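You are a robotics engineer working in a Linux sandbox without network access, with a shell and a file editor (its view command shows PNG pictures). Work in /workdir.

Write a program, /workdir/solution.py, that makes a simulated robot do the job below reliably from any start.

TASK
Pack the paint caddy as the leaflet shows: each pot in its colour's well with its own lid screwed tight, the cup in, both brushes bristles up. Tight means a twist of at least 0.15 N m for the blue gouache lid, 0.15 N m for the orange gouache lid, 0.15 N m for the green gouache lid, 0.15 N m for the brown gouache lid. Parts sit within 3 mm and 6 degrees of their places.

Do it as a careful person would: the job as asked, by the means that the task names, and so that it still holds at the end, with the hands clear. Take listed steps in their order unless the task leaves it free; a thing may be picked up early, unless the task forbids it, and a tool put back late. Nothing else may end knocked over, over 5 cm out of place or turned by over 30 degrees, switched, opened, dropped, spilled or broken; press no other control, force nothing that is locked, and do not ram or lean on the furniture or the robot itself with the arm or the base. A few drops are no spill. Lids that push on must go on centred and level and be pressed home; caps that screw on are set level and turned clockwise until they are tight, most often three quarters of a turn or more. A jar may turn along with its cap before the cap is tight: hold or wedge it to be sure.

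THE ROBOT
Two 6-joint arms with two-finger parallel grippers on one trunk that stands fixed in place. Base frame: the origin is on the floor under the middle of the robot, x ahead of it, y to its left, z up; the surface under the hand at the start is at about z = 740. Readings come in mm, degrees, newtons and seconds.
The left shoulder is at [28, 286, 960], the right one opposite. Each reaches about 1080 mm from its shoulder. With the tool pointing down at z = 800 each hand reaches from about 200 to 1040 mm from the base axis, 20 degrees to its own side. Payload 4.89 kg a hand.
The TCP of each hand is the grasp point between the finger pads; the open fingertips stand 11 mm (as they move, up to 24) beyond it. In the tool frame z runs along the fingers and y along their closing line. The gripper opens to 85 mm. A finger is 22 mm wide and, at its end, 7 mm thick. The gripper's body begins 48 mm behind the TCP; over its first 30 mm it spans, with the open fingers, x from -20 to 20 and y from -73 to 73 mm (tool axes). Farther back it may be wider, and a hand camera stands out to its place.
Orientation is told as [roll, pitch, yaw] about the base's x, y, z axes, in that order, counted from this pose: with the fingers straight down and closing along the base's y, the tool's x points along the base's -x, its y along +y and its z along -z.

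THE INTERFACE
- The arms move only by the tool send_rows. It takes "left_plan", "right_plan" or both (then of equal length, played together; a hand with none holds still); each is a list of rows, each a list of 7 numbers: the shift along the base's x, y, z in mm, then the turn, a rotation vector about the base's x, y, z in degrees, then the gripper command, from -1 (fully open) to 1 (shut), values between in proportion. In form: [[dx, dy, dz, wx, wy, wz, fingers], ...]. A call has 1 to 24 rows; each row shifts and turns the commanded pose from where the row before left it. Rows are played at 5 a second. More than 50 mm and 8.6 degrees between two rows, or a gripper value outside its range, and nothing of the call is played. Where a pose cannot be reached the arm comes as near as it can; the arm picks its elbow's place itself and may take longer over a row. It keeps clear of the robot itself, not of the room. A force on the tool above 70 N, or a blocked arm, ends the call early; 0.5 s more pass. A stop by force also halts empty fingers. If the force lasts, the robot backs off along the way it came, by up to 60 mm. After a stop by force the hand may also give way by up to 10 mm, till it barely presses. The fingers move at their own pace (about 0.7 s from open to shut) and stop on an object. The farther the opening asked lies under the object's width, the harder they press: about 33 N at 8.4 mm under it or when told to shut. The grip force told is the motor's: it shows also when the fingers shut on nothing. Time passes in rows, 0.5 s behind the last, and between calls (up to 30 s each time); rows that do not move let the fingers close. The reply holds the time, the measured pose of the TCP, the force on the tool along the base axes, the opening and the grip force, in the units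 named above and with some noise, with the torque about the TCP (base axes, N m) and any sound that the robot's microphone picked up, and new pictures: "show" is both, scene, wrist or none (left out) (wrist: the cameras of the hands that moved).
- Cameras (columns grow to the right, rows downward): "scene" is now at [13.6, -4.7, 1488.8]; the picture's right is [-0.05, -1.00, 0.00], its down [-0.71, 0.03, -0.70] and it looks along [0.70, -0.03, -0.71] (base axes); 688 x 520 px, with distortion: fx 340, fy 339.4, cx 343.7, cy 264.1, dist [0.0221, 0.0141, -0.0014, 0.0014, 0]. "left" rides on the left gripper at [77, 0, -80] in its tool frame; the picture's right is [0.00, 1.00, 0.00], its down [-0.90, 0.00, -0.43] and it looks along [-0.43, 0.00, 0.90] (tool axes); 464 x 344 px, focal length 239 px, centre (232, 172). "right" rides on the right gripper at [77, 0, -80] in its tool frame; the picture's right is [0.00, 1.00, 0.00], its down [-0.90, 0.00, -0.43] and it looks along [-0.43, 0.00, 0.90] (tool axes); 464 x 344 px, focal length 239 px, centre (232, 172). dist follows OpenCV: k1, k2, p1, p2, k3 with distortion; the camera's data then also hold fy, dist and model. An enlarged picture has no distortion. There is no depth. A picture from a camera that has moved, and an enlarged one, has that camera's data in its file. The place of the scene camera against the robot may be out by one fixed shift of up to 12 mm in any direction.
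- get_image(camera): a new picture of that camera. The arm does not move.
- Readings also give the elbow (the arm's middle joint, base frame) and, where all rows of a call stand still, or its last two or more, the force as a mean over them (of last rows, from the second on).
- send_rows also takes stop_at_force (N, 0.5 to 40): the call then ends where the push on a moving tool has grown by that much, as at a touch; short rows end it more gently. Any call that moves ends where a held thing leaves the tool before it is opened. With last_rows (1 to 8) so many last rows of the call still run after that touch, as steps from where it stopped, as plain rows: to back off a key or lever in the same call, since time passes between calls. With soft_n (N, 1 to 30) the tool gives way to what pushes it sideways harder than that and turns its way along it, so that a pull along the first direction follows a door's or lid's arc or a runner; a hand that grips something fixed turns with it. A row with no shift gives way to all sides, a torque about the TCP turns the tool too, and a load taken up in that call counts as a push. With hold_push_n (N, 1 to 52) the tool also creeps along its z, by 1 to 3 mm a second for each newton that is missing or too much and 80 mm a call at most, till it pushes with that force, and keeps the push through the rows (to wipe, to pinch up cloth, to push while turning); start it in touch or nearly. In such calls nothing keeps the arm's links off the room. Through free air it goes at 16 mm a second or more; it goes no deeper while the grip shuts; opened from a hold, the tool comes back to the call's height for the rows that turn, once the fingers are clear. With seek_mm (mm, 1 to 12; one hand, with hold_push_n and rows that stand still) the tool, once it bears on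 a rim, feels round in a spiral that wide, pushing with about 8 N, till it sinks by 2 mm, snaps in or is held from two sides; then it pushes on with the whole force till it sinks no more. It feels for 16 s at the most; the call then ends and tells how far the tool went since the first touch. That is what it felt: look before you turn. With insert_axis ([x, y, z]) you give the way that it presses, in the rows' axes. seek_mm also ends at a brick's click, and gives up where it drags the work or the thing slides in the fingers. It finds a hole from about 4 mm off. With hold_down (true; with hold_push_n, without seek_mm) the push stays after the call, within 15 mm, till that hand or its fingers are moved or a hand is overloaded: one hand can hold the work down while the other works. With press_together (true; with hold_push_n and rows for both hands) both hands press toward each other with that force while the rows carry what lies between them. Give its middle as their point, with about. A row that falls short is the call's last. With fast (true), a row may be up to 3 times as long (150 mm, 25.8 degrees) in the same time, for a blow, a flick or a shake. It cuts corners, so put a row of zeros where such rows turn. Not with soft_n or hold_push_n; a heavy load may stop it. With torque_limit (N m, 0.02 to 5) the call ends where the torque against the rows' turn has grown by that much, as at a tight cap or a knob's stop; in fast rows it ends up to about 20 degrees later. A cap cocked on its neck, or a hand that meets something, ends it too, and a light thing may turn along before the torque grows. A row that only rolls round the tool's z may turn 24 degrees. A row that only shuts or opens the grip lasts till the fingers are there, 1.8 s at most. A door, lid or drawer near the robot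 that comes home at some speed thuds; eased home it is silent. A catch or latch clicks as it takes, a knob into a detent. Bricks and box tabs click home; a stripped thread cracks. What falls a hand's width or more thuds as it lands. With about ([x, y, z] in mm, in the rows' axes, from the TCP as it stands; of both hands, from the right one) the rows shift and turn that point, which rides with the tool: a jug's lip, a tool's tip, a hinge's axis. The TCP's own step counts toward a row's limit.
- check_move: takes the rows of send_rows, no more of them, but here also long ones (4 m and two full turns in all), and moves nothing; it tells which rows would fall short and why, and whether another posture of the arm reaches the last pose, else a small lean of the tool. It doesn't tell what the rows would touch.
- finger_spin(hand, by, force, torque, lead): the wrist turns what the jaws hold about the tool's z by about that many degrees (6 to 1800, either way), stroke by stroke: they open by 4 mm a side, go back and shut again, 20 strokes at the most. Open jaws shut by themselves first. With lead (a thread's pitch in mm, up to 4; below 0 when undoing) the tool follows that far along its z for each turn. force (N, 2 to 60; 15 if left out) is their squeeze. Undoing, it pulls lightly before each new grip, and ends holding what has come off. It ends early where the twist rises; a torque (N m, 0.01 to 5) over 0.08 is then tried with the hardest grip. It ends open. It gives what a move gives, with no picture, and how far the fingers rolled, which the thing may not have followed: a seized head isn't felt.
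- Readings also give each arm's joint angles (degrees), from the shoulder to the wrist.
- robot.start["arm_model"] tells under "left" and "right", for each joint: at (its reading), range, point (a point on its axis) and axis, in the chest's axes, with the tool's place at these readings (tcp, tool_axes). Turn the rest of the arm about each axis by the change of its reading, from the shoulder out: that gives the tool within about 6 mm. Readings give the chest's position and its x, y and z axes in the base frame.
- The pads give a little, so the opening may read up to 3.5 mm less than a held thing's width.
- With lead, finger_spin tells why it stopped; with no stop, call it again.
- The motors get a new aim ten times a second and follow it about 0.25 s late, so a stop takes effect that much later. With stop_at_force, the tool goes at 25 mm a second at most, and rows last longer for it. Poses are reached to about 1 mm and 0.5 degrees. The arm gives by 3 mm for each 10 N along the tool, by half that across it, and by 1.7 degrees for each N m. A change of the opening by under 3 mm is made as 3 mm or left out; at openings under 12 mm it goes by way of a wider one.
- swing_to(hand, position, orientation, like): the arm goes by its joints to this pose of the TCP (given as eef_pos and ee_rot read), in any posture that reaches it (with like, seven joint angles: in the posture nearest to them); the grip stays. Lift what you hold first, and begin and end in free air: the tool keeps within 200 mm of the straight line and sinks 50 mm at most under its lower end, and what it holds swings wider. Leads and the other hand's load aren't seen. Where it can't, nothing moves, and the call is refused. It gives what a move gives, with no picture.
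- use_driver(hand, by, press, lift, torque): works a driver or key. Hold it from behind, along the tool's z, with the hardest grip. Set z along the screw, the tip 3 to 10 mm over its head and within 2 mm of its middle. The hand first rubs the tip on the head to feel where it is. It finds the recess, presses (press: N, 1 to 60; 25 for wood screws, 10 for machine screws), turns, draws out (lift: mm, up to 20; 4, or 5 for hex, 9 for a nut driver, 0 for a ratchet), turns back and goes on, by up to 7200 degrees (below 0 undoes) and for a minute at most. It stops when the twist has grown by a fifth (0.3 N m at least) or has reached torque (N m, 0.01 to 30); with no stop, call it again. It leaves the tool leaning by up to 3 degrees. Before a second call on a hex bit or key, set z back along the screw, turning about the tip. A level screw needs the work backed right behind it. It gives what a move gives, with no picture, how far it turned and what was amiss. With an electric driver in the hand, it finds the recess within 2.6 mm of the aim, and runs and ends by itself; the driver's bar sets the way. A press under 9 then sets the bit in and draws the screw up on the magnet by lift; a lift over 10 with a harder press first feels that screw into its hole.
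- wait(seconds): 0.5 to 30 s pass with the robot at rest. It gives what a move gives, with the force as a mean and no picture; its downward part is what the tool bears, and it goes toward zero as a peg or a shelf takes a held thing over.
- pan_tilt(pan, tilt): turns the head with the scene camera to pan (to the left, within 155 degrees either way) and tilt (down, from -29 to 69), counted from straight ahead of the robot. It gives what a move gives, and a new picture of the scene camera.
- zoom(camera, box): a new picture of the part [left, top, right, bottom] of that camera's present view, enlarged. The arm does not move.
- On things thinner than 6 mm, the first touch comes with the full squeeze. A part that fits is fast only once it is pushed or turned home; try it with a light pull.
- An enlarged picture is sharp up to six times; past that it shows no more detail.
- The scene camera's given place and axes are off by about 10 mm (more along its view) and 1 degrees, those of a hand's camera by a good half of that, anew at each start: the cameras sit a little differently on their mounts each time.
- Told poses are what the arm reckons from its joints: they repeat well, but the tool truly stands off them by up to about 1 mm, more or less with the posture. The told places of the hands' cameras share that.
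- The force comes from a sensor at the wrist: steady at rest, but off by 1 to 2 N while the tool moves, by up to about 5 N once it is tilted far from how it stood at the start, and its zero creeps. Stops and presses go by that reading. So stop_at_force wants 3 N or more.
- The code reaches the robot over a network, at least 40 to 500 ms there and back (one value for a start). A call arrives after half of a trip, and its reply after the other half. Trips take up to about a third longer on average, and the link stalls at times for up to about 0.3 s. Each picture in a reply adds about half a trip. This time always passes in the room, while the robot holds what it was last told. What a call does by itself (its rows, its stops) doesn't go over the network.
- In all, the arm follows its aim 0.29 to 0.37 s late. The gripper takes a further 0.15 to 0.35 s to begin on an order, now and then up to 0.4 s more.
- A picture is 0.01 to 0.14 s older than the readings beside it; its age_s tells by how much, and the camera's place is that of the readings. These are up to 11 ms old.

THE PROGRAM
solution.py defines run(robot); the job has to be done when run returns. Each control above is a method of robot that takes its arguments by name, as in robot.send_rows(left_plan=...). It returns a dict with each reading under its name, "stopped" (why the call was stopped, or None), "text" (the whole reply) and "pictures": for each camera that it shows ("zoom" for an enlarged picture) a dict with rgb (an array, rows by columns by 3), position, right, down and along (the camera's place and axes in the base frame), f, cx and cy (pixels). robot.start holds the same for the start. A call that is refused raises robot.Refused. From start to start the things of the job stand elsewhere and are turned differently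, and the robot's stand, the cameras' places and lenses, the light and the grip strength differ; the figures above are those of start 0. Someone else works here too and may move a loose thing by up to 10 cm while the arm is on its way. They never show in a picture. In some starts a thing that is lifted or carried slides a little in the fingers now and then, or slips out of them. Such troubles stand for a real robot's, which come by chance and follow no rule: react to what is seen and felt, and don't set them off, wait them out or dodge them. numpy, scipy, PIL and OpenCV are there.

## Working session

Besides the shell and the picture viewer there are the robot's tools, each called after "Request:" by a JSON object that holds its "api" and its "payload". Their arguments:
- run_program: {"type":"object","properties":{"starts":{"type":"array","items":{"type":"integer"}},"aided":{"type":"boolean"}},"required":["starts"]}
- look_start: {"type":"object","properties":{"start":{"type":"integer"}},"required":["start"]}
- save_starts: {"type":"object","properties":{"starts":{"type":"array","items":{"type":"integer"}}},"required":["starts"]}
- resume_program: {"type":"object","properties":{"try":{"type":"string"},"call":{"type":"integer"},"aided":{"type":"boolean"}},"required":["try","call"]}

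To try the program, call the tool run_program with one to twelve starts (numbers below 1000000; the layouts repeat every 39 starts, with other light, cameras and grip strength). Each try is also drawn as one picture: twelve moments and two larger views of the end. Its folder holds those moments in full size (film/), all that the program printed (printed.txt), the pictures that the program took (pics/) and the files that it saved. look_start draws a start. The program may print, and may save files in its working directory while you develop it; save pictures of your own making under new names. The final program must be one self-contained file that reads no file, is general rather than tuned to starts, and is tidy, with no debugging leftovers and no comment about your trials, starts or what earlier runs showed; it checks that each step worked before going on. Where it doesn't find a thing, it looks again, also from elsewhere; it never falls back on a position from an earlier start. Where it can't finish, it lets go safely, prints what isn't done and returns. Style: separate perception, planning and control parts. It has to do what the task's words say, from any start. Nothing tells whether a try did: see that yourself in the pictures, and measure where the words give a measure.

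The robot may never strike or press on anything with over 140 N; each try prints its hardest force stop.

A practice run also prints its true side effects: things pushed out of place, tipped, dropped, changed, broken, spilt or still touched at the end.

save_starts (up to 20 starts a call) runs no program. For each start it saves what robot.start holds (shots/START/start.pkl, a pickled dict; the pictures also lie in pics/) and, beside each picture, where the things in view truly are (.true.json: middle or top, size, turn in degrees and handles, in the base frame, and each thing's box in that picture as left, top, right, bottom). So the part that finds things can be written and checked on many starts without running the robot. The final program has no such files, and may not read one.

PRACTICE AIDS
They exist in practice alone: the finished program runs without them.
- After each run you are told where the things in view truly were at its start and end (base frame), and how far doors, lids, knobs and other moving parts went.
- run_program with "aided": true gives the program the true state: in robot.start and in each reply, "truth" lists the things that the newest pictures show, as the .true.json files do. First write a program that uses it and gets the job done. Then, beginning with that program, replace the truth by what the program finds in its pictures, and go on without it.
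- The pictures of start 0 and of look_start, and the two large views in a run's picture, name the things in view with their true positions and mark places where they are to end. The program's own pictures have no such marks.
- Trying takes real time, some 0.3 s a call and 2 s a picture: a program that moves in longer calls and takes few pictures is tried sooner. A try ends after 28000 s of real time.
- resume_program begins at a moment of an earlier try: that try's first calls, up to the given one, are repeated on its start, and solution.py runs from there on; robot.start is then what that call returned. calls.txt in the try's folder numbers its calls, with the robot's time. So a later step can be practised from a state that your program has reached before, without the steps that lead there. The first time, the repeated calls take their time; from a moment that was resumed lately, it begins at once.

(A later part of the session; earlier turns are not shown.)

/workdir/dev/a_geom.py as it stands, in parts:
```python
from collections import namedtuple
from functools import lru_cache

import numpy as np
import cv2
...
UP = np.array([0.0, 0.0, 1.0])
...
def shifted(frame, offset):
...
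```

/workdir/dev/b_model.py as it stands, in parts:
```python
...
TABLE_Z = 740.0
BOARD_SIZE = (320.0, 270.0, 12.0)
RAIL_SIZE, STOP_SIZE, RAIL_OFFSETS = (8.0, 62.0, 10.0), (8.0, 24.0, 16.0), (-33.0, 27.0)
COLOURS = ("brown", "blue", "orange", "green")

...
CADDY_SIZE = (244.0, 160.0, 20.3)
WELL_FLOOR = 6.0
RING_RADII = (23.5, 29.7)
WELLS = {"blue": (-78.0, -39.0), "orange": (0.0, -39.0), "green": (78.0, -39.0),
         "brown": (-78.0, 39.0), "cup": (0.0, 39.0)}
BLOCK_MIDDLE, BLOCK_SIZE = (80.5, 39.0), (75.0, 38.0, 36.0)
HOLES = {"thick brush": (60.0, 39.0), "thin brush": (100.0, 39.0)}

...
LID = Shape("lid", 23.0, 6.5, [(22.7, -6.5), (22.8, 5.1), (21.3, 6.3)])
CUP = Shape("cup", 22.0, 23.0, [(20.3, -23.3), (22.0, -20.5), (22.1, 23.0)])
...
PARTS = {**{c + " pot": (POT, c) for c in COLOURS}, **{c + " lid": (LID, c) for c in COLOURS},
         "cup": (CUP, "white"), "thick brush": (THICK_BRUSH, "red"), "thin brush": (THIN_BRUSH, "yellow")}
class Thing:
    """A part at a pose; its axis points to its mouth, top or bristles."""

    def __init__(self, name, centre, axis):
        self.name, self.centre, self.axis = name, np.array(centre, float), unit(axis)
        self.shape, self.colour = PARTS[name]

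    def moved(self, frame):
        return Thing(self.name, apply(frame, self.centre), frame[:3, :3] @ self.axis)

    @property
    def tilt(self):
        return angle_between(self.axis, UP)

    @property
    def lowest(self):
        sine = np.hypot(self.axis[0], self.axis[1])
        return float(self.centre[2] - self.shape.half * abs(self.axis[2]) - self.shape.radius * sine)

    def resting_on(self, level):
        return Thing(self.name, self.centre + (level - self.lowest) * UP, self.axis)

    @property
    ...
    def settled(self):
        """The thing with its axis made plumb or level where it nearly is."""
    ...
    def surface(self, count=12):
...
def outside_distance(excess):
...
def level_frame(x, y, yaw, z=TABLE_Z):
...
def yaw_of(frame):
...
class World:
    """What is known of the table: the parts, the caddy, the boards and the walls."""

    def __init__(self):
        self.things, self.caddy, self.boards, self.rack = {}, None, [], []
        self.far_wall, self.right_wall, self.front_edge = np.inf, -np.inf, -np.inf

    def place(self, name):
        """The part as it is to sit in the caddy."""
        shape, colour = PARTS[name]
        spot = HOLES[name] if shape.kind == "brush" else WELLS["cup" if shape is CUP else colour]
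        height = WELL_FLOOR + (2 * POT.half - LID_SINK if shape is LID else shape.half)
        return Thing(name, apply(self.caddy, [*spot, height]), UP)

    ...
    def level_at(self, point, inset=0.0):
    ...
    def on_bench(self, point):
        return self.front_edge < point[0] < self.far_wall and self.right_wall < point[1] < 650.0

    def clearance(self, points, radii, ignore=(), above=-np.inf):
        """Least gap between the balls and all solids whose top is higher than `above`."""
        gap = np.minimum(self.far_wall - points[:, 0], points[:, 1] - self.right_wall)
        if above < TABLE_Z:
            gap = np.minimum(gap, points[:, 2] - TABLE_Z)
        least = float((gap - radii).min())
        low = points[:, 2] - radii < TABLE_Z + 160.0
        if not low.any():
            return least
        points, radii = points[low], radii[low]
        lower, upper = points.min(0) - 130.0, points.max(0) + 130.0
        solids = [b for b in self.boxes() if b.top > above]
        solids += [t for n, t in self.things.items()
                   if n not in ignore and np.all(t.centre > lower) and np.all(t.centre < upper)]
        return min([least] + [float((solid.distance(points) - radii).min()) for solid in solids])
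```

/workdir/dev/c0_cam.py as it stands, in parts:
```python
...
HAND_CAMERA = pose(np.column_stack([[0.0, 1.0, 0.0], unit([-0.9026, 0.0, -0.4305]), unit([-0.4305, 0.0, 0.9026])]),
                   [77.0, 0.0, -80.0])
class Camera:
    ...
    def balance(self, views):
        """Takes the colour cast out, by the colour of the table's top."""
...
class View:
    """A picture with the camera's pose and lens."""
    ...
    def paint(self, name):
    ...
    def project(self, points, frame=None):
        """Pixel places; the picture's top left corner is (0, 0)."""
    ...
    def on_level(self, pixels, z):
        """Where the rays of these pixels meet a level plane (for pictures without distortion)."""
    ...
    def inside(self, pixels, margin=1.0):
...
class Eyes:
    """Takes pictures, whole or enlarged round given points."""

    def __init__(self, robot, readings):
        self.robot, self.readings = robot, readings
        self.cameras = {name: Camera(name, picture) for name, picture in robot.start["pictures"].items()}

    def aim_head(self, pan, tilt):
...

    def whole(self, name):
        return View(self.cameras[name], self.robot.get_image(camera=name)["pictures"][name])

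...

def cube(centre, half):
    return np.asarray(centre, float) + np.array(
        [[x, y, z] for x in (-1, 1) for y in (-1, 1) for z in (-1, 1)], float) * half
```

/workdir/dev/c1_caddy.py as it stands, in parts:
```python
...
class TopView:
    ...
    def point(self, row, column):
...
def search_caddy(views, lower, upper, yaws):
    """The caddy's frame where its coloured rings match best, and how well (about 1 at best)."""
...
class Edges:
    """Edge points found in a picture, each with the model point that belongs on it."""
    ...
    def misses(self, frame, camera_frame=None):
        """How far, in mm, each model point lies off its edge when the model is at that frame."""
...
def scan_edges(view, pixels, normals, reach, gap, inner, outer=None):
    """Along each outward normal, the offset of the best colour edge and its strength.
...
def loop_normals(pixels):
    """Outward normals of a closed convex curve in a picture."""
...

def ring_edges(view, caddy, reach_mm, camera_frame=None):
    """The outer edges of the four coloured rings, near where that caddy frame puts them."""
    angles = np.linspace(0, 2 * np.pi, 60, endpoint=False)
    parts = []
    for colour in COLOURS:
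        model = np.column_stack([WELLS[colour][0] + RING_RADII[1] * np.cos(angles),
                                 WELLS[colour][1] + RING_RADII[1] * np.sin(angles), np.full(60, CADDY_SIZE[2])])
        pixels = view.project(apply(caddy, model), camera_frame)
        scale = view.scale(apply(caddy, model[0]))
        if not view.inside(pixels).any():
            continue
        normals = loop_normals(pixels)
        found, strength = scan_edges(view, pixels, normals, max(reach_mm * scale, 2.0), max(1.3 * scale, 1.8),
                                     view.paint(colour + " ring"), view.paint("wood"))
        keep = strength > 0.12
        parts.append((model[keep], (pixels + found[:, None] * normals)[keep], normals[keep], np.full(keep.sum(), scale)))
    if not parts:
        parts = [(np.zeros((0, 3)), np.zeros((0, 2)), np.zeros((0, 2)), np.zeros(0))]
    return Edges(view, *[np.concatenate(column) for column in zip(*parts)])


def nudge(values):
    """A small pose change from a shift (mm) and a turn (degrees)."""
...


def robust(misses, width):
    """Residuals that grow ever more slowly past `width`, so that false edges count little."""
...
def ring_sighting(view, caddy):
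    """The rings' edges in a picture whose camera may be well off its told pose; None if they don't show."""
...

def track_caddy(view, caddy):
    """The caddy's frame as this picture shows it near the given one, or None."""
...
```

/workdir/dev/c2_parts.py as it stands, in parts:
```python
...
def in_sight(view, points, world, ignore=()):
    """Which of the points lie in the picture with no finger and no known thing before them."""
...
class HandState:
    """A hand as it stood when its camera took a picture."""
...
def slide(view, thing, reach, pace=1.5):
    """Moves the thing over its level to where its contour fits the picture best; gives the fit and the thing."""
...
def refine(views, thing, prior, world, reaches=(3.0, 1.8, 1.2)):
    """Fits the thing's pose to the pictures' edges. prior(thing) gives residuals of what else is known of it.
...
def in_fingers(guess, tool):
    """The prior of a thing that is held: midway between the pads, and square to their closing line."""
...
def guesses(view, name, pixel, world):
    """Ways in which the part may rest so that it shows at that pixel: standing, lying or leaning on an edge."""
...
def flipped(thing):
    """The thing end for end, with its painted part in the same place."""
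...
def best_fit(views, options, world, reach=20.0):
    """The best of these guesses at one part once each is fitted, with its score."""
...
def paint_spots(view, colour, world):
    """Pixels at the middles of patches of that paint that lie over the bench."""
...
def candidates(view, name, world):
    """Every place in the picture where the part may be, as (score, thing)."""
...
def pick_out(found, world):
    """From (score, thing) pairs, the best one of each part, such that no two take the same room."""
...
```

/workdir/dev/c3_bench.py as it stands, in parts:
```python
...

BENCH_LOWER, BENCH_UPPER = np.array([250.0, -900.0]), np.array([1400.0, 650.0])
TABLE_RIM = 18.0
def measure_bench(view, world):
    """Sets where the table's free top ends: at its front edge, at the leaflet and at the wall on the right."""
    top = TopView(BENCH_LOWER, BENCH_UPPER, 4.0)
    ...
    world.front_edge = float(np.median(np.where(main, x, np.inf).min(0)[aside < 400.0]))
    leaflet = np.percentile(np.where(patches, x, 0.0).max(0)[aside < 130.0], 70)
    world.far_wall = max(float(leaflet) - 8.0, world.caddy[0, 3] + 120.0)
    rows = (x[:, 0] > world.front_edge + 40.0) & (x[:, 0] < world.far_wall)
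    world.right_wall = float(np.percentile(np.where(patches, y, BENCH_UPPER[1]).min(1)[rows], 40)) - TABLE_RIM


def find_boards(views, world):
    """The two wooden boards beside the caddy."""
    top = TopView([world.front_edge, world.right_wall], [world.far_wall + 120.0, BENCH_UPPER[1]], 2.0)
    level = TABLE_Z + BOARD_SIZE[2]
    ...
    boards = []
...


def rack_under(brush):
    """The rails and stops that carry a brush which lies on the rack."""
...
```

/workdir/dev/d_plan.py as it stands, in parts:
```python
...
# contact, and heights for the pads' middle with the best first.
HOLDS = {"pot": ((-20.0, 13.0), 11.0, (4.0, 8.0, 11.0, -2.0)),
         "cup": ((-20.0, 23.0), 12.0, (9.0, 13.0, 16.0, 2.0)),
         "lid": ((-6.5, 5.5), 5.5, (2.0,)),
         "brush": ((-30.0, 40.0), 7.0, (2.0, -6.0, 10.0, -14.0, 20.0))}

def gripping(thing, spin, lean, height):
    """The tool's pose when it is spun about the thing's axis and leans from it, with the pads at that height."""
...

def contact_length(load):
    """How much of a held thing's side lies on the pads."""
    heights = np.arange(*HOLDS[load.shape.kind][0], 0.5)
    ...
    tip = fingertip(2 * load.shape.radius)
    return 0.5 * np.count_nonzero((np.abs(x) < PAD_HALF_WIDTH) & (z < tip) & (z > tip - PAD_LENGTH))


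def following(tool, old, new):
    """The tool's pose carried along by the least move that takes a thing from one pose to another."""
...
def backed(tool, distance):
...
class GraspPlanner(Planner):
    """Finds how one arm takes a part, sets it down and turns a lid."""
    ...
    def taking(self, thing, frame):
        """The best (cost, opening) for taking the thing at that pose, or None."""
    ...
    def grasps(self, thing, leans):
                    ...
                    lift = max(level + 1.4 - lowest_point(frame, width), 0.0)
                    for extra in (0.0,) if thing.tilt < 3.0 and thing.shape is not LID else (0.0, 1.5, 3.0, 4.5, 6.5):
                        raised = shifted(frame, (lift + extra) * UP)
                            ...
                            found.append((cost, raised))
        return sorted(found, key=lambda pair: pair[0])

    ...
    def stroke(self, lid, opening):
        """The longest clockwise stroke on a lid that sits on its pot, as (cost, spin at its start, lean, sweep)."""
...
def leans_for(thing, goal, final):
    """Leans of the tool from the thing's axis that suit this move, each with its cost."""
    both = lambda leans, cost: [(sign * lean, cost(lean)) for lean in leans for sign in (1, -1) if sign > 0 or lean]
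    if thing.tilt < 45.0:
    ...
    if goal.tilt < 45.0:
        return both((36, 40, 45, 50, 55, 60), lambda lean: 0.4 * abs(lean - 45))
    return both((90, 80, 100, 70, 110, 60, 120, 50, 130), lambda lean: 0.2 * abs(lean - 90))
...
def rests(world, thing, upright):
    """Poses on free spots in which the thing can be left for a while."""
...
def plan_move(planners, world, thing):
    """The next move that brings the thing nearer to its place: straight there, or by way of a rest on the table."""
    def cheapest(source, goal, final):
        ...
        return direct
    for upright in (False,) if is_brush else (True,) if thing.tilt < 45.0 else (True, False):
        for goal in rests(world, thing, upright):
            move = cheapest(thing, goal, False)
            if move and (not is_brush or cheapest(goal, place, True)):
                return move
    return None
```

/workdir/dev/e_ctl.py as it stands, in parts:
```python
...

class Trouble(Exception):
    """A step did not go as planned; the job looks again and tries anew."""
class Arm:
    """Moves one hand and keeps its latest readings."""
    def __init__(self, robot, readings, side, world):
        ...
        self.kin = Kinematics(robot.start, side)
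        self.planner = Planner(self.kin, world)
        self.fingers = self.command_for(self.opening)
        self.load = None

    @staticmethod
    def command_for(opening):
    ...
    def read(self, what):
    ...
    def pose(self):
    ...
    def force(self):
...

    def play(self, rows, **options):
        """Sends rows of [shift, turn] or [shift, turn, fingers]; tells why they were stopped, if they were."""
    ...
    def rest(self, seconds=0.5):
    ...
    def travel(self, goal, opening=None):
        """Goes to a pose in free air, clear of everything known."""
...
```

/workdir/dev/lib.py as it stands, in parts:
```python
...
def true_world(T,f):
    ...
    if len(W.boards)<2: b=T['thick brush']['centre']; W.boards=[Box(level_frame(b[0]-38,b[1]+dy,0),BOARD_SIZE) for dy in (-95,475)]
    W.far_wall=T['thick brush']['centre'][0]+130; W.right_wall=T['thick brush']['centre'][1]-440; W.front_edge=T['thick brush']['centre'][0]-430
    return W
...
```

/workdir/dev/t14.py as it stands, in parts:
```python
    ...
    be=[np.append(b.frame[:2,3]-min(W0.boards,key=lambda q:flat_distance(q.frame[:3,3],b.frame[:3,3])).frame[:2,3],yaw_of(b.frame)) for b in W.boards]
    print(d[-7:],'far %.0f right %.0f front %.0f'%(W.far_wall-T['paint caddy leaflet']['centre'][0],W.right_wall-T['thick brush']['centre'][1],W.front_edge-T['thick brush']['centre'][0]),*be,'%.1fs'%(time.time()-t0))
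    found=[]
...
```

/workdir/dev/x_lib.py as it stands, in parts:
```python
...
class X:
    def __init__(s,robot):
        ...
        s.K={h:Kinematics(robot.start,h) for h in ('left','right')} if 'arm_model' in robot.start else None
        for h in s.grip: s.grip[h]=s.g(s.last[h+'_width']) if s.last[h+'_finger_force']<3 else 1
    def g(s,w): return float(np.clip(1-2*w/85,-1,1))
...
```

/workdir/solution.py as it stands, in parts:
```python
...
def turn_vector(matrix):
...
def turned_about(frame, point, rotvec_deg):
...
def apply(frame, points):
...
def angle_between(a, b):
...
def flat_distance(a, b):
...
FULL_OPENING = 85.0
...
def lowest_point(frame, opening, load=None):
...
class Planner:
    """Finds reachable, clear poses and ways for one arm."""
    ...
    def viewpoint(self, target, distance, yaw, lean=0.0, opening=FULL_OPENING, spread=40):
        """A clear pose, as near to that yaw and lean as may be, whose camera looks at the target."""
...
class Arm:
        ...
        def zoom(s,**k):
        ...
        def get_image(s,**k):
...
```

```bash
cd /workdir/dev; python3 - <<'E'
s=open('b_model.py').read()
s=s.replace('COLOURS = (','LEAFLET_WIDTH, LEAFLET_SLOPE = 420.0, 0.35\nCOLOURS = (',1)
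s=s.replace('''        self.far_wall, self.right_wall, self.front_edge = np.inf, -np.inf, -np.inf
''','''        self.far_wall, self.right_wall, self.front_edge = np.inf, -np.inf, -np.inf
        self.leaflet_foot = np.array([np.inf, 0.0])
''')
s=s.replace('''        return self.front_edge < point[0] < self.far_wall and self.right_wall < point[1] < 650.0
''','''        """Whether a point, as seen from the robot, lies over the table and not behind the leaflet."""
        foot = self.leaflet_foot
        hidden = point[0] > foot[0] and abs(point[1] * foot[0] / point[0] - foot[1]) < LEAFLET_WIDTH / 2
        return self.front_edge < point[0] < self.far_wall and self.right_wall < point[1] < 650.0 and not hidden
''')
s=s.replace('''        gap = np.minimum(self.far_wall - points[:, 0], points[:, 1] - self.right_wall)
''','''        x, y, z = points.T
        leaflet = np.column_stack([0.94 * (self.leaflet_foot[0] + LEAFLET_SLOPE * (z - TABLE_Z) - x),
                                   np.abs(y - self.leaflet_foot[1]) - LEAFLET_WIDTH / 2 - 8.0])
        gap = np.min([self.far_wall - x, y - self.right_wall, outside_distance(leaflet)], axis=0)
''').replace('np.minimum(gap, points[:, 2] - TABLE_Z)','np.minimum(gap, z - TABLE_Z)').replace('low = points[:, 2] - radii <','low = z - radii <')
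s=s.replace('the parts, the caddy, the boards and the walls','the parts, the caddy, the boards, the leaflet and the walls')
open('b_model.py','w').write(s)
s=open('c3_bench.py').read()
s=s.replace('''    leaflet = np.percentile(np.where(patches, x, 0.0).max(0)[aside < 130.0], 70)
    world.far_wall = max(float(leaflet) - 8.0, world.caddy[0, 3] + 120.0)
    rows = (x[:, 0] > world.front_edge + 40.0) & (x[:, 0] < world.far_wall)
''','''    depths = np.where(patches, x, 0.0).max(0)
    foot = max(float(np.percentile(depths[aside < 130.0], 70)) - 6.0, world.caddy[0, 3] + 100.0)
    paper = top.lay([view], TABLE_Z, lambda v: v.paint("white")) - table
    cover = ndimage.uniform_filter1d(paper[np.abs(x[:, 0] - foot - 25.0) < 12.0].mean(0), int(LEAFLET_WIDTH / top.cell))
    world.leaflet_foot = np.array([foot, y[0, np.argmax(np.where(aside < 200.0, cover, -1.0))]])
    world.far_wall = max(float(np.percentile(depths, 85)) - 5.0, foot)
    rows = (x[:, 0] > world.front_edge + 40.0) & (x[:, 0] < foot)
''').replace("world.far_wall + 120.0","world.far_wall").replace('at the leaflet and at the wall on the right','at the leaflet and at the walls').replace('[1400.0, 650.0]','[1500.0, 650.0]')
open('c3_bench.py','w').write(s)
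s=open('lib.py').read()
s=s.replace("W.far_wall=T['thick brush']['centre'][0]+130","W.far_wall=T['thick brush']['centre'][0]+310; W.leaflet_foot=np.array(T['thick brush']['centre'][:2])+[130,200]")
open('lib.py','w').write(s)
s=open('t14.py').read()
s=s.replace("'far %.0f right %.0f front %.0f'%(W.far_wall-T['paint caddy leaflet']['centre'][0],","W.leaflet_foot-T['paint caddy leaflet']['centre'][:2],'far %.0f right %.0f front %.0f'%(W.far_wall-T['thick brush']['centre'][0],")
open('t14.py','w').write(s)

s=open('d_plan.py').read()
s=s.replace('''def contact_length(load):
    """How much of a held thing's side lies on the pads."""''','''def contact_length(load, overhang=0.0):
    """How much of a held thing's side lies on the pads, or within `overhang` beyond their tips."""''').replace("(z < tip) & (z > tip","(z < tip + overhang) & (z > tip")
a=s.index('                    for extra in (0.0,) if'); b=s.index('        return sorted(found, key=lambda pair: pair[0])')
s=s[:a]+'''                    for extra in (0.0,) if thing.tilt < 3.0 and thing.shape is not LID else (0, 1.5, 3, 4.5, 6.5, 10, 13):
                        raised = shifted(frame, (lift + extra) * UP)
                        load = thing.moved(np.linalg.inv(raised))
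                        cost = lean_cost + 0.1 * slant + 25 * abs(rotation[2, 1]) + 2 * rank + extra
                        if contact_length(load, -1.5) >= least:
                            found.append((cost + 20 * least / contact_length(load), raised))
                        elif abs(lean) == 90 and thing.shape.kind != "brush" and contact_length(load, 2.5) >= least:
                            found.append((cost + 150.0, raised))
'''+s[b:]
s=s.replace('''HOLDS = {"pot": ((-20.0, 13.0), 11.0, (4.0, 8.0, 11.0, -2.0)),
         "cup": ((-20.0, 23.0), 12.0, (9.0, 13.0, 16.0, 2.0)),
         "lid": ((-6.5, 5.5), 5.5, (2.0,)),
         "brush": ((-30.0, 40.0), 7.0,''','''HOLDS = {"pot": ((-22.0, 13.0), 10.0, (4.0, 8.0, 11.0, -2.0, -12.0, -20.0)),
         "cup": ((-20.0, 23.0), 10.0, (9.0, 13.0, 16.0, 2.0, -10.0, -18.0)),
         "lid": ((-6.5, 5.5), 4.5, (2.0,)),
         "brush": ((-30.0, 40.0), 6.0,''')
s=s.replace('''lambda lean: 0.4 * abs(lean - 45))''','''lambda lean: 0.4 * abs(lean - 45))''')
s=s.replace('''    both = lambda leans, cost: [(sign * lean, cost(lean)) for lean in leans for sign in (1, -1) if sign > 0 or lean]''','''    both = lambda leans, cost: [(sign * lean, cost(lean) + 15.0 * (sign < 0 and lean < 70))
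                                for lean in leans for sign in (1, -1) if sign > 0 or lean]''')
s=s.replace('''    for upright in (False,) if is_brush else (True,) if thing.tilt < 45.0 else (True, False):
        for goal in rests(world, thing, upright):
            move = cheapest(thing, goal, False)
            if move and (not is_brush or cheapest(goal, place, True)):
                return move
    return None
''','''    if is_brush:
        onward = (goal for goal in rests(world, thing, False) if cheapest(goal, place, True))
        return next(filter(None, (cheapest(thing, goal, False) for goal in islice(onward, 4))), None)
    goals = list(islice(rests(world, thing, True), 2)) + list(islice(rests(world, thing, False), 2 * (thing.tilt > 45.0)))
    best = None
    for goal in goals:
        move = cheapest(thing, goal, False)
        if move and move.cost < 55.0:
            return move
        best = move if move and (best is None or move.cost < best.cost - 15.0) else best
    return best
''')
open('d_plan.py','w').write(s)
s=open('a_geom.py').read()
s=s.replace('from functools import lru_cache\n','from functools import lru_cache\nfrom itertools import islice\n')
open('a_geom.py','w').write(s)
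E
export OMP_NUM_THREADS=1; (timeout 100 python3 t14.py 0 | grep far; timeout 400 python3 -u t15.py 2 10 14 28 32 36) > /tmp/p.txt 2>&1 & timeout 500 python3 -u t15.py 3 5 9 11 27 29 37; wait; cat /tmp/p.txt
```

```text
3 10s grpot>rest:l90 c42 | grpot>rest:r45 c22 | B1l+45 | B1r+45
3 7s grpot>rest:l45 c47 | B1l+45 | B1r+45
5 7s orpot>rest:r45 c22 | orlid:r24 c54 | B1l+45 | B1r+45
5 7s orpot>rest:l45 c18 | orlid:r24 c54 | B1l+45 | B1r+45
9 6s brpot:r32 c47 | Sbr(12, 90) | grlid:r32 c56 | cucup:l24 c46 | B1l+45 | B1r+60
11 6s cucup>rest:l45 c20 | B0r+60 | B0r+60
11 6s cucup>rest:r45 c24 | B0r+60 | B0r+60
27 5s B1r+45 | B1r+45
29 10s blpot>rest:l50 c39 | brlid:r32 c57 | B1r+45 | B1r+45
29 9s blpot>rest:l100 c34 | blpot>rest:r45 c22 | brlid:r32 c57 | B1r+45 | B1r+45
37 9s grlid:r32 c59 | B1r+45 | B1r+45
start11 [-94.   2.] far 326 right -429 front -445 [-3.  0.  0.] [-1.  2.  0.] 0.5s
start14 [-98.  -5.] far 326 right -431 front -445 [-1.  0.  0.] [-3.  0.  0.] 0.5s
start19 [-98.  -1.] far 324 right -429 front -447 [-3. -2.  0.] [-3.  2. -1.] 0.5s
start29 [-101.    2.] far 324 right -431 front -447 [-3.  0.  0.] [-1.  2.  0.] 0.4s
start32 [-100.   -5.] far 326 right -429 front -445 [1. 0. 0.] [-1.  2.  0.] 0.4s
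start37 [-100.    1.] far 348 right -428 front -415 [-3.  0.  0.] [1. 1. 4.] 0.4s
start50 [-98.  -2.] far 322 right -429 front -445 [-1.  0.  0.] [-3.  2.  0.] 0.4s
2 6s blpot>rest:r45 c21 | Sbr(12, 90) | cucup:r24 c43 | B1l+45 | B1r+60
2 6s blpot>rest:l50 c25 | Sbr(12, 90) | cucup:r24 c43 | B1l+45 | B1r+60
10 7s blpot:l24 c40 | B1l+45 | B1r+45
14 7s brpot>rest:l50 c41 | B1l+45 | B1l+45
14 7s brpot>rest:r45 c21 | B1l+45 | B1l+45
28 6s brpot:r32 c47 | Sbr(12, 90) | orlid:r24 c54 | cucup:r24 c42 | B1l+45 | B1r+60
32 6s grpot>rest:l50 c32 | orlid:r24 c50 | B0r+60 | B0r+60
32 6s grpot>rest:r50 c32 | orlid:r24 c50 | B0r+60 | B0r+60
36 7s B1l+45 | B1r+45
```

```bash
cd /workdir/dev; python3 - <<'E'
s=open('c0_cam.py').read()
a=s.index('    def whole(self, name)'); b=s.index('def cube(')
s=s[:a]+'''    def whole(self, name, hand=None):
        return View(self.cameras[name], self.robot.get_image(camera=name)["pictures"][name], hand)

    def close_up(self, name, points, hand=None):
        camera = self.cameras[name]
        lens = camera.whole
        pixels = lens.project(points, hand.tool @ HAND_CAMERA @ camera.error if hand else None)
        lower, upper = pixels.min(0), pixels.max(0)
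        size = lens.size * np.clip(((upper - lower) / lens.size).max(), 1 / 6, 1.0)
        corner = np.clip((lower + upper - size) / 2, 0.0, lens.size - size)
        box = [int(round(v)) for v in (*corner, *(corner + size))]
        return View(camera, self.robot.zoom(camera=name, box=box)["pictures"]["zoom"], hand)


'''+s[b:]
s=s.replace('''    def __init__(self, robot, readings):
        self.robot, self.readings = robot, readings
''','''    def __init__(self, robot):
        self.robot = robot
''')
open('c0_cam.py','w').write(s)

s=open('c1_caddy.py').read()
a=s.index('def ring_edges'); b=s.index('def nudge')
s=s[:a]+'''def ring_edges(view, caddy, reach_mm, camera_frame=None, world=None):
    """The edges of the four coloured rings, near where that caddy frame puts them.

    With a world, the rims of the plain well and of the holes count too, and what is hidden is left out."""
    circles = [(WELLS[c], RING_RADII[1], CADDY_SIZE[2], c + " ring") for c in COLOURS]
    if world:
        circles += [(HOLES[n], PARTS[n][0].radius + PLAY, BLOCK_SIZE[2], None) for n in HOLES]
        circles += [(WELLS["cup"], CUP.radius + PLAY, CADDY_SIZE[2], None)]
    parts = []
    for (x, y), radius, height, paint in circles:
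        angles = np.linspace(0, 2 * np.pi, 60 if radius > 15.0 else 36, endpoint=False)
        model = np.column_stack([x + radius * np.cos(angles), y + radius * np.sin(angles), np.full(len(angles), height)])
        pixels, scale = view.project(apply(caddy, model), camera_frame), view.scale(apply(caddy, [x, y, height]))
        normals = loop_normals(pixels)
        found, strength = scan_edges(view, pixels, normals, np.clip(reach_mm * scale, 2.0, 40.0), np.clip(1.3 * scale, 1.8, 8.0),
                                     view.paint(paint) if paint else None, view.paint("wood"))
        keep = strength > (0.12 if paint else 0.5)
        if world:
            keep &= in_sight(view, apply(caddy, model), world)
        parts.append((model[keep], (pixels + found[:, None] * normals)[keep], normals[keep], np.full(keep.sum(), scale)))
    return Edges(view, *[np.concatenate(column) for column in zip(*parts)])


'''+s[b:]
a=s.index('def track_caddy')
s=s[:a]+'''def track_caddy(view, world, focus):
    """The caddy's frame as this picture shows it, most exact near the focus; None if it isn't where it was."""
    caddy, change = world.caddy, np.zeros(4)
    frame_of = lambda v: shifted(turned_about(caddy, focus, v[3] * UP), v[:3])
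    for reach in (3.5, 2.0, 1.3):
        edges = ring_edges(view, frame_of(change), reach, world=world)
        if len(edges.model) < 25:
            return None
        weights = 1.0 / np.hypot(1.0, np.linalg.norm(apply(caddy, edges.model) - focus, axis=1) / 70.0)
        change = least_squares(lambda v: np.concatenate([weights * robust(edges.misses(frame_of(v)), reach / 4),
                                                         v / [6.0, 6.0, 1.0, 0.7]]), change + 1e-3, method="lm").x
    agreeing = np.abs(edges.misses(frame_of(change))) < 0.6
    return frame_of(change) if agreeing.sum() >= 22 and agreeing.mean() > 0.6 else None
'''
open('c1_caddy.py','w').write(s)
s=open('b_model.py').read()
s=s.replace('WELL_FLOOR = 6.0','WELL_FLOOR, PLAY = 6.0, 0.6')
s=s.replace('''    def place(self, name):
        """The part as it is to sit in the caddy."""''','''    def place(self, name, caddy=None):
        """The part as it is to sit in the caddy."""''').replace('apply(self.caddy, [*spot, height])','apply(self.caddy if caddy is None else caddy, [*spot, height])')
open('b_model.py','w').write(s)
E
cat > c4_sight.py <<'E'


# ======================================================================================
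# Perception: keeping the model up to date
# ======================================================================================

SURE_SCORE = {"pot": 0.3, "lid": 0.36, "cup": 0.52, "brush": 0.36}


def around(thing, margin):
    return np.vstack([thing.surface(8) + margin * step for step in np.vstack([np.eye(3), -np.eye(3)])])


class Sight:
    """Looks for things with the cameras and writes what it finds into the world."""

    def __init__(self, eyes, world):
        self.eyes, self.world = eyes, world
        self.phantoms = []

    def tiles(self):
        """Two enlarged pictures that cover the bench between them."""
        return [self.eyes.close_up("scene", cube([760.0, y, TABLE_Z], [330.0, 310.0, 0.0])) for y in (190.0, -380.0)]

    def caddy_view(self, caddy):
        return self.eyes.close_up("scene", apply(caddy, cube([0, 0, 25.0], [140.0, 95.0, 25.0])))

    def find_caddy(self):
        """Sights the caddy from the head; gives the sighting, or None."""
        tiles = self.tiles()
        self.eyes.cameras["scene"].balance(tiles)
        caddy, match = search_caddy(tiles, (420.0, -550.0), (1100.0, 400.0), np.arange(-180, 180, 3))
        sighting = ring_sighting(self.caddy_view(caddy), caddy) if match > 0.1 else None
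        if sighting is not None:
            frame_of = lambda v: level_frame(*(caddy[:2, 3] + v[:2]), yaw_of(caddy) + v[2])
            self.world.caddy = frame_of(least_squares(lambda v: sighting.misses(frame_of(v)), np.full(3, 1e-3)).x)
        return sighting

    def follow_caddy(self):
        """Checks from the head that the caddy is where it was, and finds it anew if it isn't."""
        world, old = self.world, self.world.caddy
        seen = track_caddy(self.caddy_view(old), world, old[:3, 3])
        if seen is not None:
            world.caddy = level_frame(*seen[:2, 3], yaw_of(seen))
        elif self.find_caddy() is None:
            return
        carried = world.caddy @ np.linalg.inv(old)
        for name, thing in world.things.items():
            if flat_distance(thing.centre, world.place(name, old).centre) < 3.0:
                world.things[name] = thing.moved(carried)

    def measure_furniture(self):
        measure_bench(self.eyes.cameras["scene"].whole, self.world)
        self.world.boards = find_boards(self.tiles(), self.world)

    def survey(self, names):
        """Looks over the whole bench for these parts."""
        world, tiles, close_ups, found = self.world, self.tiles(), [], []
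        for name in names:
            world.things.pop(name, None)
        for name in names:
            spots = []
            for tile in tiles:
                for point in (tile.on_level(p, TABLE_Z + 25.0) for p in paint_spots(tile, PARTS[name][1], world)):
                    spots += [point] if all(flat_distance(point, s) > 12.0 for s in spots) else []
            for point in spots:
                room = cube(point, [58.0, 58.0, 25.0])
                view = next((v for v in close_ups if v.inside(v.project(room)).all()), None)
                if view is None:
                    view = self.eyes.close_up("scene", cube(point, [70.0, 70.0, 30.0]))
                    close_ups.append(view)
                found.append(best_fit([view], guesses(view, name, view.project(point), world), world))
        self.enter(found)

    def enter(self, found):
        world = self.world
        real = [(score, t) for score, t in found if t is not None and not any(
            p.name == t.name and flat_distance(p.centre, t.centre) < 8.0 for p in self.phantoms)]
        world.things.update({name: t.settled() for name, t in pick_out(real, world).items()})
        if not world.rack:
            on_rack = [t for t in world.things.values() if t.shape.kind == "brush" and t.tilt > 85.0
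                       and abs(t.lowest - TABLE_Z - BOARD_SIZE[2] - RAIL_SIZE[2]) < 3.0]
            world.rack = [box for brush in on_rack for box in rack_under(brush)]

    def scan(self, arm, names):
        """Looks for these parts in the whole picture of a hand's camera."""
        view = self.eyes.whole(arm.side, arm.state)
        self.enter([pair for name in names for pair in candidates(view, name, self.world)])

    def closer_look(self, arm, thing):
        """The thing as the hand's camera shows it at or near where it is believed to be, or None."""
        world = self.world
        view = self.eyes.close_up(arm.side, around(thing, 14.0), arm.state)
        score, same = best_fit([view], [thing], world, reach=8.0)
        found = candidates(view, thing.name, world) + [(score + 0.1 * (score > SURE_SCORE[thing.shape.kind]), same)]
        score, seen = max(found, key=lambda pair: pair[0])
        if score < SURE_SCORE[thing.shape.kind]:
            return None
        if thing.shape is CUP and thing.tilt > 85.0 and seen.axis @ thing.axis < -0.8:
            seen = flipped(seen)
        return seen.settled()

    def is_at(self, thing, arm=None):
        """The thing as a picture shows it standing at about that place, or None."""
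        view = (self.eyes.close_up(arm.side, around(thing, 14.0), arm.state) if arm
                else self.eyes.close_up("scene", around(thing, 40.0)))
        prior = lambda t: np.concatenate([(t.centre - thing.centre) / [1.0, 1.0, 2.0], (t.axis - thing.axis) / 0.08])
        score, seen = refine([view], thing, prior, self.world)
        return seen if score > 0.8 * SURE_SCORE[thing.shape.kind] else None

    def held(self, view, arm):
        """The held thing as the hand's camera shows it, or None."""
        tool, expected = arm.pose, arm.load.moved(arm.pose)
        fit = lambda guess: refine([view], guess, in_fingers(guess, tool), self.world)
        slips = [expected.moved(shifted(turned_about(np.eye(4), tool[:3, 3] + 13.0 * tool[:3, 2], pitch * tool[:3, 1]),
                                        x * tool[:3, 0] + z * tool[:3, 2]))
                 for pitch in (-24, -12, 0, 12, 24) for x in range(-9, 10, 3) for z in range(-9, 16, 3)]
        slips.sort(key=lambda guess: -slide(view, guess, 0.0)[0])
        score, same = fit(expected)
        score, seen = max([(score + 0.06, same)] + [fit(guess) for guess in slips[:3]], key=lambda pair: pair[0])
        return seen if score > 0.8 * SURE_SCORE[seen.shape.kind] else None

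    def socket(self, view, name):
        """The part's place in the caddy as this picture shows it, or None."""
        world = self.world
        caddy = track_caddy(view, world, world.place(name).centre)
        if caddy is None:
            return None
        place = world.place(name, caddy)
        if place.shape is LID:
            well = world.place(place.colour + " pot", caddy)
            prior = lambda t: np.concatenate([(t.centre - well.centre) / [0.25, 0.25, 0.15], (t.axis - UP) * 300.0])
            score, pot = refine([view], well, prior, world, reaches=(1.8, 1.2))
            if score < 0.15:
                return None
            place.centre += pot.centre - well.centre
        return place
E
python3 - <<'E'
s=open('/workdir/dev/e_ctl.py').read()
s=s.replace('self.planner = Planner(self.kin, world)','self.planner = GraspPlanner(self.kin, world)')
s=s.replace('''    def play(self''','''    @property
    def state(self):
        return HandState(self.pose, self.opening, self.load)

    def play(self''')
s+='''
    def nudge(self, offset, **options):
        return self.move([shifted(self.pose, offset)], **options)

    def set_fingers(self, opening):
        self.fingers = self.command_for(opening)
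        self.play([[0.0] * 6] * 3)

    def holds(self, shape):
        return -4.5 < self.opening - 2 * shape.radius < 2.5 and self.read("finger_force") > 5.0

    def close_on(self, shape):
        """Shuts the fingers on a thing; the thin-walled cup gets a light grip."""
        self.set_fingers(2 * shape.radius - 4.0 if shape is CUP else 0.0)
        if not self.holds(shape):
            self.rest()
        return self.holds(shape)

    def unload(self):
        """Takes the downward push off the tool."""
        push = self.force[2] - self.idle_force[2]
        if push > 2.0:
            self.play([[0.0, 0.0, COMPLIANCE * (push - 1.0), 0.0, 0.0, 0.0], [0.0] * 6])

    def let_go(self, opening):
        self.set_fingers(opening)
        self.load = None

    def withdraw(self):
        """Draws the fingers back along their own line."""
        self.move([backed(self.pose, APPROACH)], step=22.0)

    def reach_for(self, grasp):
        """Goes down to a grasp along the fingers' line; false where they meet something on the way."""
        self.idle_force = self.force
        away = np.linalg.norm(self.pose[:3, 3] - grasp[:3, 3])
        stopped = self.move([backed(grasp, min(away, 50.0))], step=22.0, settle=0)
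        stopped = stopped or self.move([grasp], step=5.0, stop_at_force=8.0)
        return not stopped or np.linalg.norm(self.pose[:3, 3] - grasp[:3, 3]) < 2.5

    def pick(self, thing, grasp, opening):
        if not self.reach_for(grasp):
            self.withdraw()
            raise Trouble("the fingers met something on their way to the " + thing.name)
        if not self.close_on(thing.shape):
            self.let_go(opening)
            self.withdraw()
            raise Trouble("the fingers missed the " + thing.name)
        tool = self.pose
        load = thing.moved(np.linalg.inv(tool))
        self.load = Thing(thing.name, load.centre * [1, 0, 1], load.axis * [1, 0, 1])
        if self.nudge(16.0 * UP, step=8.0) or not self.holds(thing.shape):
            raise Trouble("the %s slipped out" % thing.name)

    def lower(self, frame, beyond=4.0):
        """Lowers the held thing to that pose of the tool until it touches; gives how far above the pose it stopped."""
        self.move([shifted(frame, -beyond * UP)], step=3.0, stop_at_force=5.0)
        return float(self.pose[2, 3] - frame[2, 3])

    def insert(self, frame, depth):
        """Lowers the held thing into a socket of that depth, feeling for it if need be; true once it is seated."""
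        self.move([shifted(frame, (depth + 20.0) * UP), shifted(frame, (depth + 5.0) * UP)], step=14.0, settle=2)
        self.move([shifted(frame, (depth + 4.0) * UP)], settle=1)
        self.idle_force = self.force
        short = self.lower(frame)
        if short > SEATED:
            self.unload()
            self.play([[0.0] * 6] * 4, hold_push_n=9.0, seek_mm=3.0, insert_axis=[0.0, 0.0, -1.0])
            short = float(self.pose[2, 3] - frame[2, 3])
        self.unload()
        return short <= SEATED

    def twist(self, centre, sweep, push, torque, pace):
        """Turns clockwise about the plumb line through the centre, pushing down; gives the turn and whether it met that torque."""
        before = self.pose
        options = dict(hold_push_n=push, insert_axis=[0.0, 0.0, -1.0])
        self.play([[0.0] * 6] * 5, **options)
        count = int(np.ceil(sweep / pace))
        about = [float(v) for v in (centre - self.pose[:3, 3]) * [1, 1, 0]]
        turned, stopped = 0.0, None
        for first in range(0, count, 16):
            start = self.pose
            stopped = self.play([[0.0] * 5 + [-sweep / count]] * min(16, count - first), torque_limit=torque, **options)
            turned -= turn_vector(self.pose[:3, :3] @ start[:3, :3].T)[2]
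            if stopped:
                break
        return turned, stopped
'''
s=s.replace('''        self.load = None

    @staticmethod''','''        self.load, self.idle_force = None, self.force

    @staticmethod''')
s=s.replace('class Trouble(','COMPLIANCE = 0.3\nSEATED = 2.5\n\n\nclass Trouble(')
open('/workdir/dev/e_ctl.py','w').write(s)
E
cat > e_job.py <<'E'


# ======================================================================================
# The job
# ======================================================================================

ORDER = [c + " pot" for c in COLOURS] + [c + " lid" for c in COLOURS] + ["cup", "thick brush", "thin brush"]
SOCKET_DEPTH = {"pot": 14.5, "cup": 14.5, "lid": 9.0, "brush": 30.0}
LID_TRAVEL = 4.0
HEAD_AIMS = ((-8.0, 44.0), (0.0, 48.0), (-16.0, 40.0))


class Job:
    def __init__(self, robot):
        self.world, self.eyes = World(), Eyes(robot)
        readings = dict(robot.start)
        self.arms = {side: Arm(robot, readings, side, self.world) for side in ("left", "right")}
        self.planners = {side: arm.planner for side, arm in self.arms.items()}
        self.sight = Sight(self.eyes, self.world)
        self.done = set()

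    def use(self, side):
        """That arm, with the other one out of its way."""
        self.arms["left" if side == "right" else "right"].park()
        return self.arms[side]

    def park(self):
        for arm in self.arms.values():
            arm.park()

    # ---- getting to know the scene

    def prepare(self):
        self.park()
        for aim in HEAD_AIMS:
            self.eyes.aim_head(*aim)
            if self.sight.find_caddy() is not None:
                break
        else:
            raise Trouble("the caddy is not in sight")
        self.sight.measure_furniture()
        self.calibrate()
        self.sight.measure_furniture()
        self.sight.survey(ORDER)

    def calibrate(self):
        """Finds how the three cameras sit, by showing each of them the caddy's rings."""
        world = self.world
        for _ in range(3):
            sightings, middle = [self.sight.find_caddy()], world.caddy[:3, 3] + CADDY_SIZE[2] * UP
            for side, arm in self.arms.items():
                views = []
                for yaw, distance, lean in ((-70, 250.0, 0), (0, 290.0, 20), (70, 250.0, 0)):
                    frame = arm.planner.viewpoint(middle, distance, yaw, lean)
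                    if frame is not None:
                        self.use(side).travel(frame, FULL_OPENING)
                        views.append(self.eyes.whole(side, arm.state))
                self.eyes.cameras[side].balance(views)
                sightings += [ring_sighting(view, world.caddy) for view in views]
            self.park()
            sightings = [s for s in sightings + [ring_sighting(self.sight.caddy_view(world.caddy), world.caddy)] if s]
            names = [s.view.camera.name for s in sightings]
            if all(names.count(name) >= 2 for name in self.eyes.cameras):
                caddy = calibrate(sightings, world.caddy)
                if max(np.std(s.misses(caddy)) for s in sightings) < 2.0:
                    world.caddy = caddy
                    return
            for camera in self.eyes.cameras.values():
                camera.error = np.eye(4)
        raise Trouble("the cameras could not be calibrated on the caddy")

    # ---- moving one part

    def fetch(self, name):
        """Takes the part in a hand; gives the arm and the move that it is on."""
        world = self.world
        for _ in range(4):
            thing = world.things[name]
            move = plan_move(self.planners, world, thing)
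            if move is None:
                raise Trouble("no grasp on the " + name)
            arm = self.use(move.side)
            arm.travel(backed(move.grasp, APPROACH), move.opening)
            seen = self.sight.closer_look(arm, thing)
            if seen is None:
                raise Trouble("the %s is not where it was" % name)
            world.things[name] = seen
            if np.linalg.norm(seen.centre - thing.centre) < 7.0 and angle_between(seen.axis, thing.axis) < 7.0:
                grasp = following(move.grasp, thing, seen)
                grasp = shifted(grasp, max(min(seen.lowest, world.level_at(seen.centre)) + 1.2
                                           - lowest_point(grasp, 2 * seen.shape.radius), 0.0) * UP)
                if arm.planner.taking(seen, grasp):
                    arm.pick(seen, grasp, move.opening)
                    del world.things[name]
                    return arm, move
        raise Trouble("the %s could not be lined up with the fingers" % name)

    def hover(self, arm, goal):
        """Carries the held thing to above the goal, and measures there how it sits in the fingers."""
        for _ in range(3):
            placing = arm.planner.placing(arm.load, goal)
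            if placing is None:
                raise Trouble("the %s can't be set down as it is held" % goal.name)
            arm.travel(shifted(placing[1], HOVER * UP))
            view = self.eyes.whole(arm.side, arm.state)
            seen = self.sight.held(view, arm) if arm.holds(goal.shape) else None
            if seen is None:
                raise Trouble("the %s is not in the fingers as it should be" % goal.name)
            arm.load = seen.moved(np.linalg.inv(arm.pose))
            if angle_between(seen.axis, goal.axis) < 5.0:
                return view
        raise Trouble("the %s keeps slipping" % goal.name)

    def release(self, arm, thing):
        arm.let_go(2 * thing.shape.radius + 10.0)
        self.world.things[thing.name] = thing
        arm.withdraw()

    def put_aside(self, arm, goal):
        self.hover(arm, goal)
        frame = following(arm.pose, arm.load.moved(arm.pose), goal)
        arm.move([shifted(frame, 10.0 * UP)], step=18.0, settle=2)
        arm.idle_force = arm.force
        arm.lower(frame)
        arm.unload()
        self.release(arm, goal)

    def put_in(self, arm, name):
        world = self.world
        place = world.place(name)
        raised = lambda t: Thing(name, t.centre + LID_TRAVEL * UP * (t.shape is LID), UP)
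        for _ in range(3):
            view = self.hover(arm, raised(place))
            socket = self.sight.socket(view, name)
            if socket is None:
                raise Trouble("the place for the %s is not where it was" % name)
            frame = following(arm.pose, arm.load.moved(arm.pose), raised(socket))
            if arm.insert(frame, SOCKET_DEPTH[place.shape.kind]):
                self.release(arm, raised(place))
                return
            arm.nudge(20.0 * UP, step=8.0)
        raise Trouble("the %s does not go in" % name)

    def screw(self, name):
        """Turns a lid that sits on its pot until it is tight."""
        world, opening = self.world, 2 * LID.radius + 12.0
        lid = world.things[name]
        options = [(plan, side) for side, p in self.planners.items() for plan in [p.stroke(lid, opening)] if plan]
        if not options:
            raise Trouble("no hand can turn the " + name)
        near = lambda side: np.linalg.norm(self.arms[side].pose[:3, 3] - lid.centre) < 200.0
        (_, spin, lean, sweep), side = min(options, key=lambda o: o[0][0] - 5.0 * near(o[1]))
        arm = self.use(side)
        arm.travel(backed(gripping(lid, spin, lean, 0.0), APPROACH), opening)
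        seen = self.sight.is_at(lid, arm)
        if seen is None:
            raise Trouble("the %s is not on its pot" % name)
        lid = Thing(name, [*seen.centre[:2], lid.centre[2]], UP)
        if not arm.reach_for(gripping(lid, spin, lean, -1.0)):
            arm.withdraw()
            raise Trouble("the fingers met something on their way to the " + name)
        total, left, seated, tight = 0.0, sweep, False, False
        while not tight and total < 1300.0:
            if not arm.close_on(LID):
                break
            while left > (25.0 if seated else 5.0) and not tight:
                push = 0.5 * arm.read("finger_force") if seated else 10.0
                turned, stopped = arm.twist(lid.centre, left, push, *((0.26, 5.0) if seated else (0.1, 8.0)))
                total, left = total + turned, left - turned
                tight, seated = seated and bool(stopped), seated or bool(stopped)
            arm.unload()
            arm.let_go(opening)
            if not tight:
                arm.move([gripping(lid, s, lean, -1.0) for s in np.linspace(spin - sweep + left, spin, 30)], settle=1)
                left = sweep
        arm.withdraw()
        world.things[name] = world.place(name)
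        if not tight:
            raise Trouble("the %s does not get tight" % name)

    def pack(self, name):
        for _ in range(4):
            arm, move = self.fetch(name)
            if flat_distance(move.goal.centre, self.world.place(name).centre) > 1.0:
                self.put_aside(arm, move.goal)
                continue
            self.put_in(arm, name)
            if move.thing.shape is LID:
                self.screw(name)
            self.done.add(name)
            return
        raise Trouble("the %s could not be brought to its place" % name)

    def run(self):
        self.prepare()
        for name in ORDER:
            self.pack(name)
        self.park()


def run(robot):
    Job(robot).run()
E
cat > z_dev.py <<'E'


import pickle, time, traceback
def _tn(n): return n.replace(' gouache','').replace(' stencil','').replace('white brush ','')
class Tap:
    def __init__(s,r): s.r=r; s.T={}; s.clock=0; s.verbose=False; s.note(r.start)
    def note(s,rep):
        s.T.update({_tn(t['name']):t for t in rep.get('truth') or []}); s.clock=rep.get('clock',s.clock)
    def __getattr__(s,k):
        f=getattr(s.r,k)
        if not callable(f) or k=='Refused': return f
        def g(**a):
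            rep=f(**a); s.note(rep); s.last=rep; s.n=s.__dict__.get('n',0)+1
            if rep.get('stopped') and 'stop_at_force' not in a and 'torque_limit' not in a: LOG('   STOP',rep['stopped'][:120])
            if 'seek_mm' in a: LOG('   seek:',[l for l in rep['text'].split('\n') if 'felt' in l or 'seek' in l or 'sank' in l][:2] or rep['text'][:200])
            for l in rep.get('text','').split('\n'):
                if any(w in l for w in('thud','crack','heard','sound')): LOG('   SOUND',l[:100])
            return rep
        return g
TAP=None; LINES=[]; SHOTS=[]
def LOG(*a):
    LINES.append('%4d %4.0f '%(TAP.__dict__.get('n',0),TAP.clock)+' '.join(np.array2string(np.round(x,1),separator=' ',suppress_small=True) if isinstance(x,np.ndarray) else '%.2f'%x if isinstance(x,float) else str(x) for x in a))
def err(t):
    if t is None: return 'None'
    q=TAP.T.get(t.name)
    return np.append(t.centre-q['centre'],[t.tilt,q['tilt']]) if q else np.append(t.centre,t.tilt)
def hook(cls,name,after):
    f=getattr(cls,name)
    def g(self,*a,**k):
        r=f(self,*a,**k); after(self,r,*a,**k); return r
    setattr(cls,name,g)
def keep(tag,self,view,**k):
    import copy
    v=copy.copy(view); v.maps={}; v.tone=None; cam=copy.copy(v.camera); cam.whole=None; v.camera=cam
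    SHOTS.append(pickle.dumps(dict(tag=tag,n=TAP.n,view=v,world=self.world,T=TAP.T,**k)))
_last=[None]
hook(Eyes,'close_up',lambda s,r,*a:_last.__setitem__(0,r))
hook(Sight,'closer_look',lambda s,r,arm,t:(LOG('look',t.name,arm.side[0],err(r)),keep('look',s,_last[0],thing=t,seen=r)))
hook(Sight,'is_at',lambda s,r,t,arm=None:(LOG('is_at',t.name,err(r),'off',r.centre-t.centre if r else ''),keep('is_at',s,_last[0],thing=t,seen=r)))
hook(Sight,'held',lambda s,r,v,arm:(LOG('held',err(r),'slip',np.append(r.moved(np.linalg.inv(arm.pose)).centre-arm.load.centre,angle_between(r.axis,arm.load.moved(arm.pose).axis)) if r else ''),keep('held',s,v,thing=arm.load.moved(arm.pose),seen=r)))
hook(Sight,'socket',lambda s,r,v,n:LOG('socket',r.centre-s.world.place(n).centre if r else None))
hook(Sight,'survey',lambda s,r,names:LOG('survey',[n for n in names if n not in s.world.things],*[(n,err(t).round(0).tolist()) for n,t in s.world.things.items() if n in names and (n not in TAP.T or np.abs(err(t)[:3]).max()>3.5)]))
hook(Arm,'pick',lambda s,r,t,g,o:LOG('picked',t.name,'w %.1f f %.0f lean %.0f'%(s.opening,s.read('finger_force'),180-angle_between(s.load.axis,UP))))
hook(Arm,'lower',lambda s,r,f,**k:LOG('lower short %.1f'%r,'F',s.force-s.idle_force,'xy',(s.pose-f)[:2,3]))
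hook(Arm,'insert',lambda s,r,f,d:LOG('insert',r,(s.pose-f)[:3,3]))
hook(Arm,'twist',lambda s,r,c,sw,p,t,pace:LOG('twist %.0f/%.0f push %.0f'%(r[0],sw,p),(r[1] or '')[:40],'z %.1f'%s.pose[2,3],s.force-s.idle_force))
hook(Job,'calibrate',lambda s,r:LOG('caddy',s.world.caddy[:2,3],yaw_of(s.world.caddy)))
_run=run
def run(robot):
    global TAP
    TAP=Tap(robot)
    try: _run(TAP)
    except Exception: LOG(traceback.format_exc()[-600:]); print(LINES[-1])
    finally:
        open('log.txt','w').write('\n'.join(LINES)+'\n'); pickle.dump(SHOTS,open('views.pkl','wb'))
        print('clock %.0f calls %d'%(TAP.clock,TAP.n))
E
cat > build.sh <<'E'
#!/bin/bash
cd /workdir/dev; cat $(ls [a-e]*_*.py | LC_ALL=C sort) $* > ../solution.py; python3 -m py_compile ../solution.py && wc -l ../solution.py
E
chmod +x build.sh; ls [a-e]*_*.py | LC_ALL=C sort; ./build.sh z_dev.py
```

```text
a_geom.py
b_model.py
c0_cam.py
c0b_paint.py
c1_caddy.py
c2_parts.py
c3_bench.py
c4_sight.py
d_plan.py
e_ctl.py
e_job.py
1842 ../solution.py
```

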